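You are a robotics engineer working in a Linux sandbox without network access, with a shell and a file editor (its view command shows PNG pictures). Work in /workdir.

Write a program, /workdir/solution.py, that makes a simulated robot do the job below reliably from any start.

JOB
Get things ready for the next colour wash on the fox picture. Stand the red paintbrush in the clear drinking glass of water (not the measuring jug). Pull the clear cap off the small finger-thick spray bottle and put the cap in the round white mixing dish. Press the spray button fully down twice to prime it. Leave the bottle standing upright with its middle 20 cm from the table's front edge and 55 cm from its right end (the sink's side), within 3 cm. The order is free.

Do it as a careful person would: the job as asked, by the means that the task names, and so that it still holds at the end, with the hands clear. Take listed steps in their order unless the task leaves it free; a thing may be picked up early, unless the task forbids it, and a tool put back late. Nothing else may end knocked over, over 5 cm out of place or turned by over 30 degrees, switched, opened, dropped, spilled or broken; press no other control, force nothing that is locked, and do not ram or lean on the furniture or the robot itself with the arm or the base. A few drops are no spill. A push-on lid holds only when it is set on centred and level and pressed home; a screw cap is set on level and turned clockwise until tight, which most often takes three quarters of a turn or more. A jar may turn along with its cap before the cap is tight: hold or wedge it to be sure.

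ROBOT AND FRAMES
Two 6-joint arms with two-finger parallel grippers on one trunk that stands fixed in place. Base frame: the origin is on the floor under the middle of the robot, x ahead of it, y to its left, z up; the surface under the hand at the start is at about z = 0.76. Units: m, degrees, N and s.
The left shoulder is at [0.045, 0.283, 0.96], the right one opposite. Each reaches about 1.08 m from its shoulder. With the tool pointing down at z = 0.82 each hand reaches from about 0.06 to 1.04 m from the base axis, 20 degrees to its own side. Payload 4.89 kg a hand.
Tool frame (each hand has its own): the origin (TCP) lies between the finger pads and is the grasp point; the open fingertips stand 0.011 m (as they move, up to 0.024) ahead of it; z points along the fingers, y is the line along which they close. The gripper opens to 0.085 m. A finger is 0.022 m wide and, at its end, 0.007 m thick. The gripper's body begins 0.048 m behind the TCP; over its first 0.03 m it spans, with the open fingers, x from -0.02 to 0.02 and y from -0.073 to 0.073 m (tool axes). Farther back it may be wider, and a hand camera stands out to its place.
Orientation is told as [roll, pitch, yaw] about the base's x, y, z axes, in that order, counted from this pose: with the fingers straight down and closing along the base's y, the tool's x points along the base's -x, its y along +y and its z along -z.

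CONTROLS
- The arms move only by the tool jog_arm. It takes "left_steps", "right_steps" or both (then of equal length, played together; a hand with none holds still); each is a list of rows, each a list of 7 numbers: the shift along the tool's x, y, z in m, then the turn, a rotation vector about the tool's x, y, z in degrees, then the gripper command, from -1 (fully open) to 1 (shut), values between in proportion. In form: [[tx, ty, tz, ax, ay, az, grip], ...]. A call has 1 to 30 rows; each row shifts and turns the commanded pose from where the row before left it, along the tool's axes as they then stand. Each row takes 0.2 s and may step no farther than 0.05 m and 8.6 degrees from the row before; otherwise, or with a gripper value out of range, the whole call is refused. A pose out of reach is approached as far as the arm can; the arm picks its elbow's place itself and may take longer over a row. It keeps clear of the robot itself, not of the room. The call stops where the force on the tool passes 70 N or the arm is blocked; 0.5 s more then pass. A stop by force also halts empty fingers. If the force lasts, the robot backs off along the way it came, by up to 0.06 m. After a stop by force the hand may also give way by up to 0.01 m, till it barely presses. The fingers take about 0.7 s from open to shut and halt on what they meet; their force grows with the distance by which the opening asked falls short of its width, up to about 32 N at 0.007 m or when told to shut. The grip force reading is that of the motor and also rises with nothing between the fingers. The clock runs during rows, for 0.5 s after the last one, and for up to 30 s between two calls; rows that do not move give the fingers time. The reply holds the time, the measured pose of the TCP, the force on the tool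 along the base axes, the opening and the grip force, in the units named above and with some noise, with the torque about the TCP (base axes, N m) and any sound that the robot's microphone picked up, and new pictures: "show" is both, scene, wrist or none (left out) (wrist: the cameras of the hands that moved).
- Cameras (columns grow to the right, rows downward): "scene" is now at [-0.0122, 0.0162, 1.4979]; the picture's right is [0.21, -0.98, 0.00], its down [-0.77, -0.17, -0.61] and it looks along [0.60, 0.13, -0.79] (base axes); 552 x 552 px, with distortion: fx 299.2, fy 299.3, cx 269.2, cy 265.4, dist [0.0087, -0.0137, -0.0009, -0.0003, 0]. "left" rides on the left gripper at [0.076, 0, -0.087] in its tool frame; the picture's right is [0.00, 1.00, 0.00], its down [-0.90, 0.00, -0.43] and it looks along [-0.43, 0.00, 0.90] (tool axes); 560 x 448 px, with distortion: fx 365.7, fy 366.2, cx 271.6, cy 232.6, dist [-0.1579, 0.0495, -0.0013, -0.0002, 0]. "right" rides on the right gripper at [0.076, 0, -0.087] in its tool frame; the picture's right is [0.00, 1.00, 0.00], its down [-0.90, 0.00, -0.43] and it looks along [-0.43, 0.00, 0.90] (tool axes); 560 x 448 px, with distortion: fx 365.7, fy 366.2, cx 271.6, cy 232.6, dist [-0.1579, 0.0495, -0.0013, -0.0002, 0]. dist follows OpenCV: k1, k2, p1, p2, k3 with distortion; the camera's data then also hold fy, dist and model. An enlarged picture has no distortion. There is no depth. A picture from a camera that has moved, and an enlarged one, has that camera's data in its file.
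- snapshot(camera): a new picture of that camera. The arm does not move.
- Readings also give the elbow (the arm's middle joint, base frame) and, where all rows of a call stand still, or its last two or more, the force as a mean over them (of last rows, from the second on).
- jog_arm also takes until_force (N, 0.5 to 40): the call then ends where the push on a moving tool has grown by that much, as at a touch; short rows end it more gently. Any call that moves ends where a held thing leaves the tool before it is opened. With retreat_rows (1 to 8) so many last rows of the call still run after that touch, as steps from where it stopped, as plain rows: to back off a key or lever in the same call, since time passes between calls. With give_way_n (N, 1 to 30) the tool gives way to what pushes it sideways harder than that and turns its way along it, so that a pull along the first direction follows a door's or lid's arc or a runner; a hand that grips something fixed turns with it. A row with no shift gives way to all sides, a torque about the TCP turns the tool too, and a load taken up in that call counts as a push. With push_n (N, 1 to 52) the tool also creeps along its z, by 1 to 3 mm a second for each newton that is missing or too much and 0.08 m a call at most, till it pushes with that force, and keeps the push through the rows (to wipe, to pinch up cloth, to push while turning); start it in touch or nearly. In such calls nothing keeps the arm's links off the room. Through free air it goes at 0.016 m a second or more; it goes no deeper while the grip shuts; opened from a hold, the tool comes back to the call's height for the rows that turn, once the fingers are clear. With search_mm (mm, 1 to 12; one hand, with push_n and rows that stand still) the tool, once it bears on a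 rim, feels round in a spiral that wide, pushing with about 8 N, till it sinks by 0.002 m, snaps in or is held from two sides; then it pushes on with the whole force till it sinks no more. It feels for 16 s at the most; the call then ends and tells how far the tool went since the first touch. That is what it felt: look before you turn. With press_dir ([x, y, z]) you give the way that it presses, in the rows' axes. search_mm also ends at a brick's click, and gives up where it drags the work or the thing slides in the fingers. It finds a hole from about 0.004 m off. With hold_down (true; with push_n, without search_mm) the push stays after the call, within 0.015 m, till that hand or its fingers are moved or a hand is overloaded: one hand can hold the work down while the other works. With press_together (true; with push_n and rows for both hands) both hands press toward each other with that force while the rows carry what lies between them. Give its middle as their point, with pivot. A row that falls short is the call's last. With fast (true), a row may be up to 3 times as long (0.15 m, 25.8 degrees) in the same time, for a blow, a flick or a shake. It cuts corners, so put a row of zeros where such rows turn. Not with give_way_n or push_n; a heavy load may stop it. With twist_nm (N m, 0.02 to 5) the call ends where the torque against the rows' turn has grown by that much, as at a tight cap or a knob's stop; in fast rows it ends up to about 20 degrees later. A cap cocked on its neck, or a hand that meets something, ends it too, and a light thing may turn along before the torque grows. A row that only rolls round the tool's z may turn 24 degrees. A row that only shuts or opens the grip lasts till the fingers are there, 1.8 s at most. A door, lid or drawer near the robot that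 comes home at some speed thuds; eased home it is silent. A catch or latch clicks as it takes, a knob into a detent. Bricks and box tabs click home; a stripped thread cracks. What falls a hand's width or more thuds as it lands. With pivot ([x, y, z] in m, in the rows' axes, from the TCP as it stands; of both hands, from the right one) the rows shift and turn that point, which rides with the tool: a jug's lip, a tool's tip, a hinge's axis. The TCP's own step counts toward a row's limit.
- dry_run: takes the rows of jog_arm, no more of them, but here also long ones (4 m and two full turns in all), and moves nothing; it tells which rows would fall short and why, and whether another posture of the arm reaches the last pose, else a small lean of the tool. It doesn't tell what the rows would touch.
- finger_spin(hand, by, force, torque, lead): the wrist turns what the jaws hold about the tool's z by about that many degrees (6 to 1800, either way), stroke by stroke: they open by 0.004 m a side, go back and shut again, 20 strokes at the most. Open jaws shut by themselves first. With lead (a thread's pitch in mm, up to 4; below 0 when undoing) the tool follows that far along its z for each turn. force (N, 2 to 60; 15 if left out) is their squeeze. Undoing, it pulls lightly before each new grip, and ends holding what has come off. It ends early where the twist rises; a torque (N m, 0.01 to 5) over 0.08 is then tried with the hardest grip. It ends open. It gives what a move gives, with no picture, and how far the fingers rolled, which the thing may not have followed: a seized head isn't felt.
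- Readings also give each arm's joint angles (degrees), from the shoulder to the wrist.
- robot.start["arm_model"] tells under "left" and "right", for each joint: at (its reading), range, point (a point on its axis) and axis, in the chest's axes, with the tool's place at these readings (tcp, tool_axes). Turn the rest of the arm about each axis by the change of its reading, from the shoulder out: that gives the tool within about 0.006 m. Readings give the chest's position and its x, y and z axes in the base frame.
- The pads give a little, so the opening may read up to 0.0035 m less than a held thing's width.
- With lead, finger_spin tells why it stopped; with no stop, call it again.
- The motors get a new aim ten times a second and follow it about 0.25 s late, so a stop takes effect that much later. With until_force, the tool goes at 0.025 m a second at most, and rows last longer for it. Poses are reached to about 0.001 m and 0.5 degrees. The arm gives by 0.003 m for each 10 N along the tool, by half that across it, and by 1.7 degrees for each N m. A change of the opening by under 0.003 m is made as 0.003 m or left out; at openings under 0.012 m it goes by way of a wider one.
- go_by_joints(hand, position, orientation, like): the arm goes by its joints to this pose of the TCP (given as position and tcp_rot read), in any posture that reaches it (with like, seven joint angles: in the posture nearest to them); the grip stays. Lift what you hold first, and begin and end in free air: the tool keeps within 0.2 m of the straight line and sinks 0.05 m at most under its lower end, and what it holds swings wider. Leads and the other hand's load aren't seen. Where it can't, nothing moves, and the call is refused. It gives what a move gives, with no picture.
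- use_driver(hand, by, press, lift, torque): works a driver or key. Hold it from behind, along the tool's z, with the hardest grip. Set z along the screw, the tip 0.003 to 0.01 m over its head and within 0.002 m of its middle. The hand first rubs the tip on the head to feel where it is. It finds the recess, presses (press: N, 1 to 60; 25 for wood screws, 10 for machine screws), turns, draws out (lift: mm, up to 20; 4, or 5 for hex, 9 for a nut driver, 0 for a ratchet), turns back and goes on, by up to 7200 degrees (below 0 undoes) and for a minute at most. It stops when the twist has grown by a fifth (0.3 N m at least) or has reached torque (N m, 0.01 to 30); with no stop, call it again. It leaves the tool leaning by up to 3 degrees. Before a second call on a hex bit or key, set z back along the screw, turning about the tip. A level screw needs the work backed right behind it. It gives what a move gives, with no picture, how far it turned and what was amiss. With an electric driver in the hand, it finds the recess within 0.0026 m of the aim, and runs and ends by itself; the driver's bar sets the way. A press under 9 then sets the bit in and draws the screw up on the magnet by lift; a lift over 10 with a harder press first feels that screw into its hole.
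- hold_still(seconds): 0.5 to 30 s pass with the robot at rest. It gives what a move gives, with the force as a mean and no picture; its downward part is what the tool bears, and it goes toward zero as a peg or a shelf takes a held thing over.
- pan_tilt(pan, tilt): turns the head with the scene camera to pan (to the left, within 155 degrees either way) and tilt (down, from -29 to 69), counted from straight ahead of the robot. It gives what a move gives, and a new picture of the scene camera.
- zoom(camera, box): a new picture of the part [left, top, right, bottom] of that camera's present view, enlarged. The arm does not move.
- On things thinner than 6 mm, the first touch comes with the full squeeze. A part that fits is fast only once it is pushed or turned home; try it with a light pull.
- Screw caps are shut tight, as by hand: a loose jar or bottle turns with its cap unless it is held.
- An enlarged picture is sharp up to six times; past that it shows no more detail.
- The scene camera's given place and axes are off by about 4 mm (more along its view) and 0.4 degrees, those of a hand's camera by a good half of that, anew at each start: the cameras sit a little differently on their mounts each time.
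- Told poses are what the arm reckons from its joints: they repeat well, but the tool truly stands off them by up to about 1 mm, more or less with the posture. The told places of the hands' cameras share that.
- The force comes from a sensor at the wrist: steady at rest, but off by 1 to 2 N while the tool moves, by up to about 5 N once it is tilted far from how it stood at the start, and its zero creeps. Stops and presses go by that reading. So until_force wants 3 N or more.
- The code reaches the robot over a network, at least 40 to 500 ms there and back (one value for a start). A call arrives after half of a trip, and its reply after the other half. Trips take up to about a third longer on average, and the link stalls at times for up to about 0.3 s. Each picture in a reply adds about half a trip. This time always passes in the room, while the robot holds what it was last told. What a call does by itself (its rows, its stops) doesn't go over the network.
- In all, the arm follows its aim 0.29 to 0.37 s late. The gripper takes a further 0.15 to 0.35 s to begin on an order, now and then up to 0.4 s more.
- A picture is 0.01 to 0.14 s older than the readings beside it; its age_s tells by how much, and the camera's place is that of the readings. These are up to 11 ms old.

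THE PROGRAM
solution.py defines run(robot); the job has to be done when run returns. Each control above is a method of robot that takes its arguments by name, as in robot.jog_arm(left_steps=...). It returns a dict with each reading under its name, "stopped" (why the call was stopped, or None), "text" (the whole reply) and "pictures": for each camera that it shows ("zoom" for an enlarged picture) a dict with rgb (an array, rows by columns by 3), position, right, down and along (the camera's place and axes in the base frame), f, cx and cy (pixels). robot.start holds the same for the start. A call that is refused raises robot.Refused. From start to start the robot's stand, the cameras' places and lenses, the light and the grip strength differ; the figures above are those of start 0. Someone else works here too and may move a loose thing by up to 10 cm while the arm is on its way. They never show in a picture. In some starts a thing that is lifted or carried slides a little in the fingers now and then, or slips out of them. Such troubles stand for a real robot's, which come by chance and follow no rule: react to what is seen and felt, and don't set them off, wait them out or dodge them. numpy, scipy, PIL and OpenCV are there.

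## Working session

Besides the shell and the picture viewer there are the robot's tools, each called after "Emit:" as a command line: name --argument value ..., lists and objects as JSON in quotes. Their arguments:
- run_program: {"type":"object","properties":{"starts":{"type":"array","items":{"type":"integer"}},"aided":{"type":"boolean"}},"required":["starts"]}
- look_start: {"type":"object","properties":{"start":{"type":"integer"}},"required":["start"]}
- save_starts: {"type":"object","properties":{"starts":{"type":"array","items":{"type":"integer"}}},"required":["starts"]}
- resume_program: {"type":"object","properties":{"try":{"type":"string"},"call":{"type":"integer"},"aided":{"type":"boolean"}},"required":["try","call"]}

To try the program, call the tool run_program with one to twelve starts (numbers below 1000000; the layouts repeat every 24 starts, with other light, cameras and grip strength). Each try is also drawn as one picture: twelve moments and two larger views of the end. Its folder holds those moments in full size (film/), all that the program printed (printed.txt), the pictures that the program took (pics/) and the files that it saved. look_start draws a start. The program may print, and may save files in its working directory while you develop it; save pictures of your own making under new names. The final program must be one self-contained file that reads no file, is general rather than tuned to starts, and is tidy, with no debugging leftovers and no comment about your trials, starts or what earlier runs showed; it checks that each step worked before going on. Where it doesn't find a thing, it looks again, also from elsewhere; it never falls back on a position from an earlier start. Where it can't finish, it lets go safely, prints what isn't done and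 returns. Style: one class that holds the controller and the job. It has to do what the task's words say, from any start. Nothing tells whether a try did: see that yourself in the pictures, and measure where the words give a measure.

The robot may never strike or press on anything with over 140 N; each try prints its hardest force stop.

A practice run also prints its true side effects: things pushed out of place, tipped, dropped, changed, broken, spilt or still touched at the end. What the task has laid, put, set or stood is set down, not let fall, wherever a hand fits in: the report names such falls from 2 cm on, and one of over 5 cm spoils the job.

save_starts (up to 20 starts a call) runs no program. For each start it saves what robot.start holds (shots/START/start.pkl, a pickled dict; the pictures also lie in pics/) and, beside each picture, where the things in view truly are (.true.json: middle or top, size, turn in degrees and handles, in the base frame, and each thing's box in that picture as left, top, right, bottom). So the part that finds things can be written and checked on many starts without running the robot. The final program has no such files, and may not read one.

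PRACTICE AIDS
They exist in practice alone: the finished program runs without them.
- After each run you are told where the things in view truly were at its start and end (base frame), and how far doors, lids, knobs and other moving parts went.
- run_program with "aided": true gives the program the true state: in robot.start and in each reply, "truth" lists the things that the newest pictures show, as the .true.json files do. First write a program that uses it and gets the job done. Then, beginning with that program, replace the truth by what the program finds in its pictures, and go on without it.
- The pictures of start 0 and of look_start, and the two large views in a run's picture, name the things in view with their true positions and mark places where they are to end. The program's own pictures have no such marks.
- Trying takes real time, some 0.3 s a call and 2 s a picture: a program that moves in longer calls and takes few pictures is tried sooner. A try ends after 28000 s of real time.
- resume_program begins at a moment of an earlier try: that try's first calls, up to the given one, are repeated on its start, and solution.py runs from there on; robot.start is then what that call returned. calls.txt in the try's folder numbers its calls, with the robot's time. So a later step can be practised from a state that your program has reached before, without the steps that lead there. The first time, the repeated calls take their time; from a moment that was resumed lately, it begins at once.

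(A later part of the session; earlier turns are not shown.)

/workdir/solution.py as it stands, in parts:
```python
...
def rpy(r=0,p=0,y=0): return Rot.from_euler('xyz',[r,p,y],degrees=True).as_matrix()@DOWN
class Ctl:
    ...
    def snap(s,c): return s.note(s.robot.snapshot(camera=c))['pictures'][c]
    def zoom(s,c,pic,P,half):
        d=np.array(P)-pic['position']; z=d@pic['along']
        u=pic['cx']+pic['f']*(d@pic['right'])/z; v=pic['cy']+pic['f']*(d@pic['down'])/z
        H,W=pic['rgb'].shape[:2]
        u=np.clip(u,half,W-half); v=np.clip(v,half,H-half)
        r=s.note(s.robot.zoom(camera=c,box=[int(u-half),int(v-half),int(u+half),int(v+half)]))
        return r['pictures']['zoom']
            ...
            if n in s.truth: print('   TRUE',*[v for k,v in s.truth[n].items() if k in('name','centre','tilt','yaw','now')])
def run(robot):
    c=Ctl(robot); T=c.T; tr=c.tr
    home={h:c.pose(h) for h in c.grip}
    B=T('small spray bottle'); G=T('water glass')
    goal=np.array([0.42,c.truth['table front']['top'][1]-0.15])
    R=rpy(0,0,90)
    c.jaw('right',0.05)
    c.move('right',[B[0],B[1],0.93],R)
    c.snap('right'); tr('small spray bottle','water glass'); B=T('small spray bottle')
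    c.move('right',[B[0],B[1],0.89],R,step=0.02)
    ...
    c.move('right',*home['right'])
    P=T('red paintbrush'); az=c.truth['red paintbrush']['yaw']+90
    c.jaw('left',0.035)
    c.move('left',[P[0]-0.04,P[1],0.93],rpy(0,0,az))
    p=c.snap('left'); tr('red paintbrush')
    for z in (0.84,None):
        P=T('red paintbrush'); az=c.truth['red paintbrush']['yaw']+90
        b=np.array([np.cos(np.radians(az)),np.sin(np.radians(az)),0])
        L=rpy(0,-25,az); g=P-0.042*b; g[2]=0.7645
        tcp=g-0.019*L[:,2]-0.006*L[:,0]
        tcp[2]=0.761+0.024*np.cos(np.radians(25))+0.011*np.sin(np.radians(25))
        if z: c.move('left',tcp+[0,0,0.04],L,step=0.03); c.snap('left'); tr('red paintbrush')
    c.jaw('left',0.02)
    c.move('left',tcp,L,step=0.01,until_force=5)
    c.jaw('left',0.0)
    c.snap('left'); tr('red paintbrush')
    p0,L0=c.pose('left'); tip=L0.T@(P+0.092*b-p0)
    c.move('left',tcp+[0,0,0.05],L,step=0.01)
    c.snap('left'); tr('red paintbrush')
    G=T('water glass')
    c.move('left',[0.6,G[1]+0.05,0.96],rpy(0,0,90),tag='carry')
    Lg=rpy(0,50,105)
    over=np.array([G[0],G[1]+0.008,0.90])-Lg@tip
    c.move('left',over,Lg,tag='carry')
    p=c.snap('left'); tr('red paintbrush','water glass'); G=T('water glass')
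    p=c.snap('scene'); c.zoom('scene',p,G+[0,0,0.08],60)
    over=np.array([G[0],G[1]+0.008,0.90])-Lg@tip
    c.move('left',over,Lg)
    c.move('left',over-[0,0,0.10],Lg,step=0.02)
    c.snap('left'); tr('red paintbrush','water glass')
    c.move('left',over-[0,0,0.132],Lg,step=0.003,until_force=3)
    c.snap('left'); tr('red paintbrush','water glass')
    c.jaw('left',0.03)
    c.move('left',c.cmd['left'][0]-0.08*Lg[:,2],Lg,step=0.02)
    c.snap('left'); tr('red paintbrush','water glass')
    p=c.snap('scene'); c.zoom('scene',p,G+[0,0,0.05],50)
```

View /workdir/tmp/m.png

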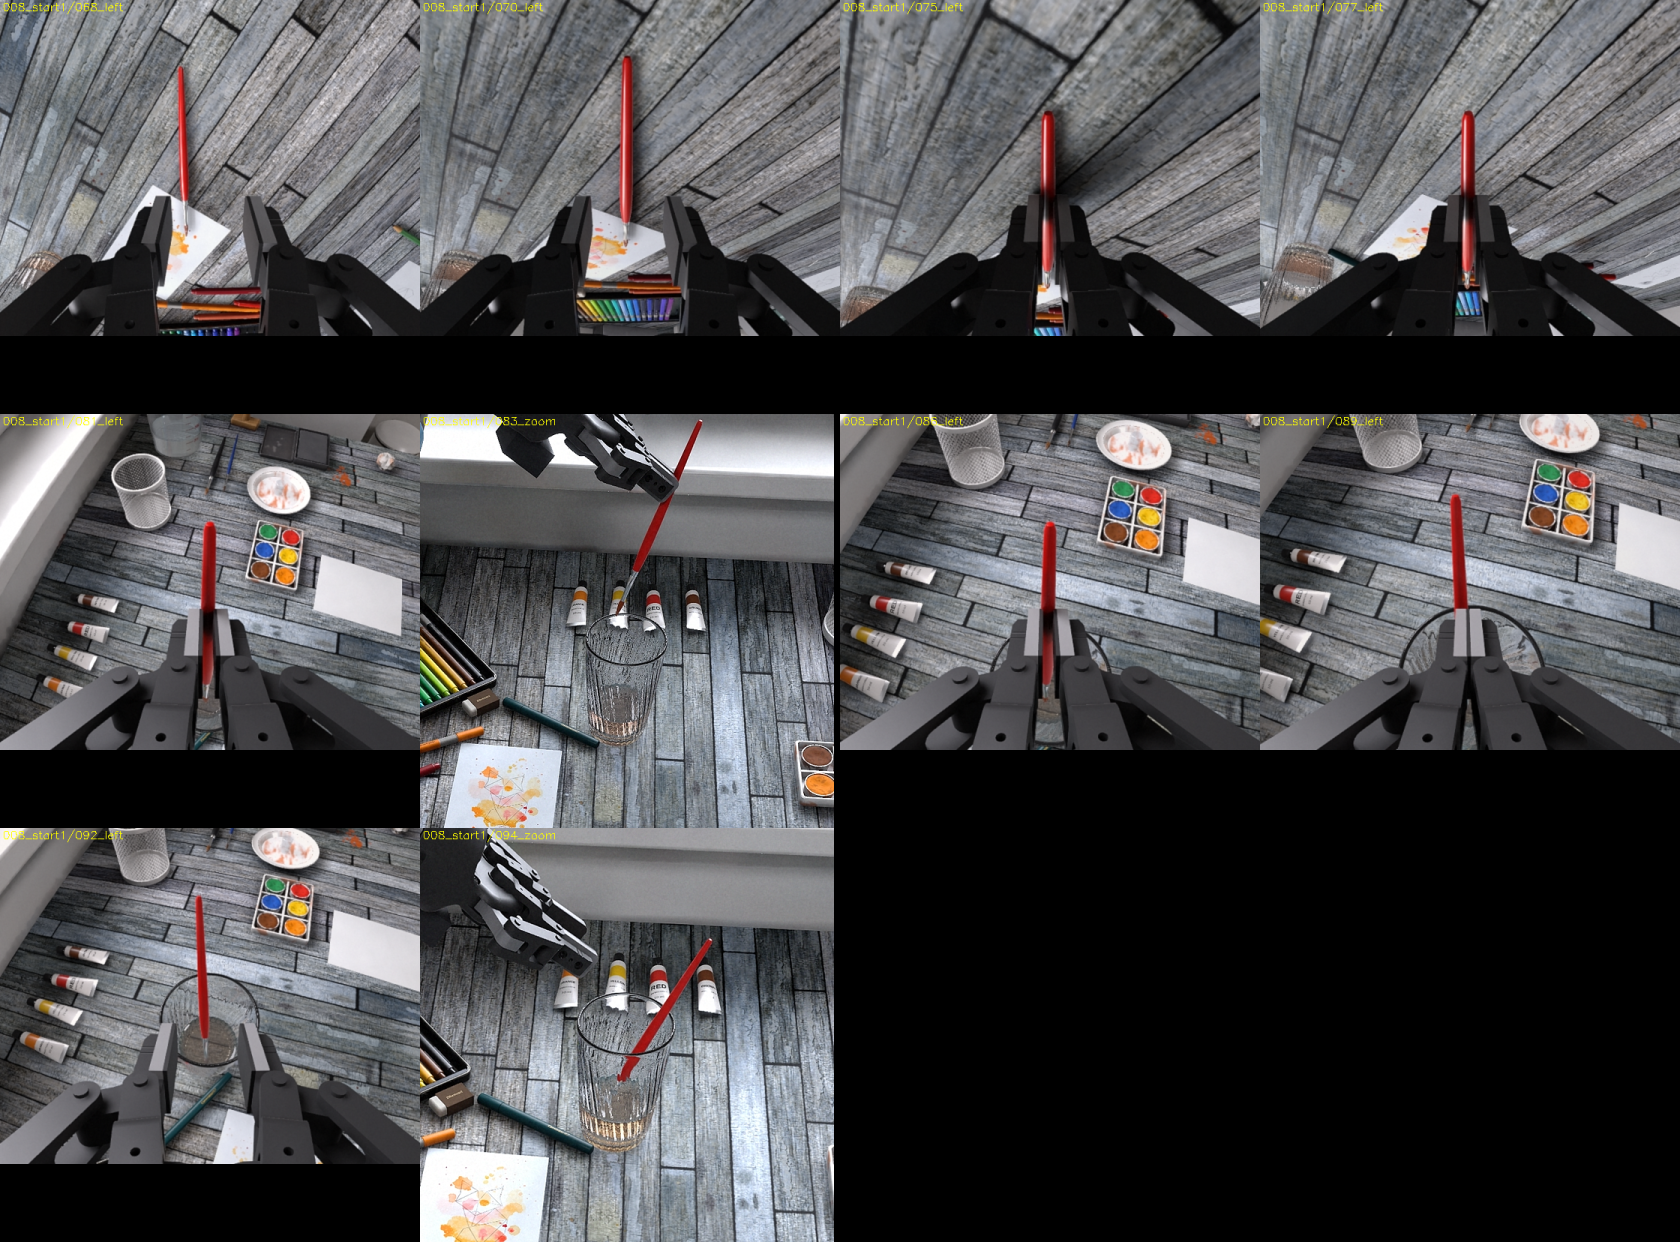

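```bash
cd /workdir; python3 - <<'E'
s=open('solution.py').read()
s=s.replace("L=rpy(0,-25,az); g=P-0.042*b","L=rpy(0,-AL,az); g=P-0.040*b")
s=s.replace("tcp=g-0.019*L[:,2]-0.006*L[:,0]","tcp=g-0.019*L[:,2]")
s=s.replace("tcp[2]=0.761+0.024*np.cos(np.radians(25))+0.011*np.sin(np.radians(25))","tcp[2]=0.7605+0.024*np.cos(np.radians(AL))+0.011*np.sin(np.radians(AL))")
s=s.replace("Lg=rpy(0,50,105)","Lg=rpy(0,72-AL,105)")
s=s.replace("def run(robot):","AL=0\ndef run(robot):")
s=s.replace("over-[0,0,0.132]","over-[0,0,0.127]")
s=s.replace("    p=c.snap('scene'); c.zoom('scene',p,G+[0,0,0.05],50)\n","")
s=s.replace("p=c.snap('scene'); c.zoom('scene',p,G+[0,0,0.08],60)","c.zoom('scene',robot.start['pictures']['scene'],G+[0,0,0.08],60)")
open('solution.py','w').write(s)
E
```

```text
(no output)
```

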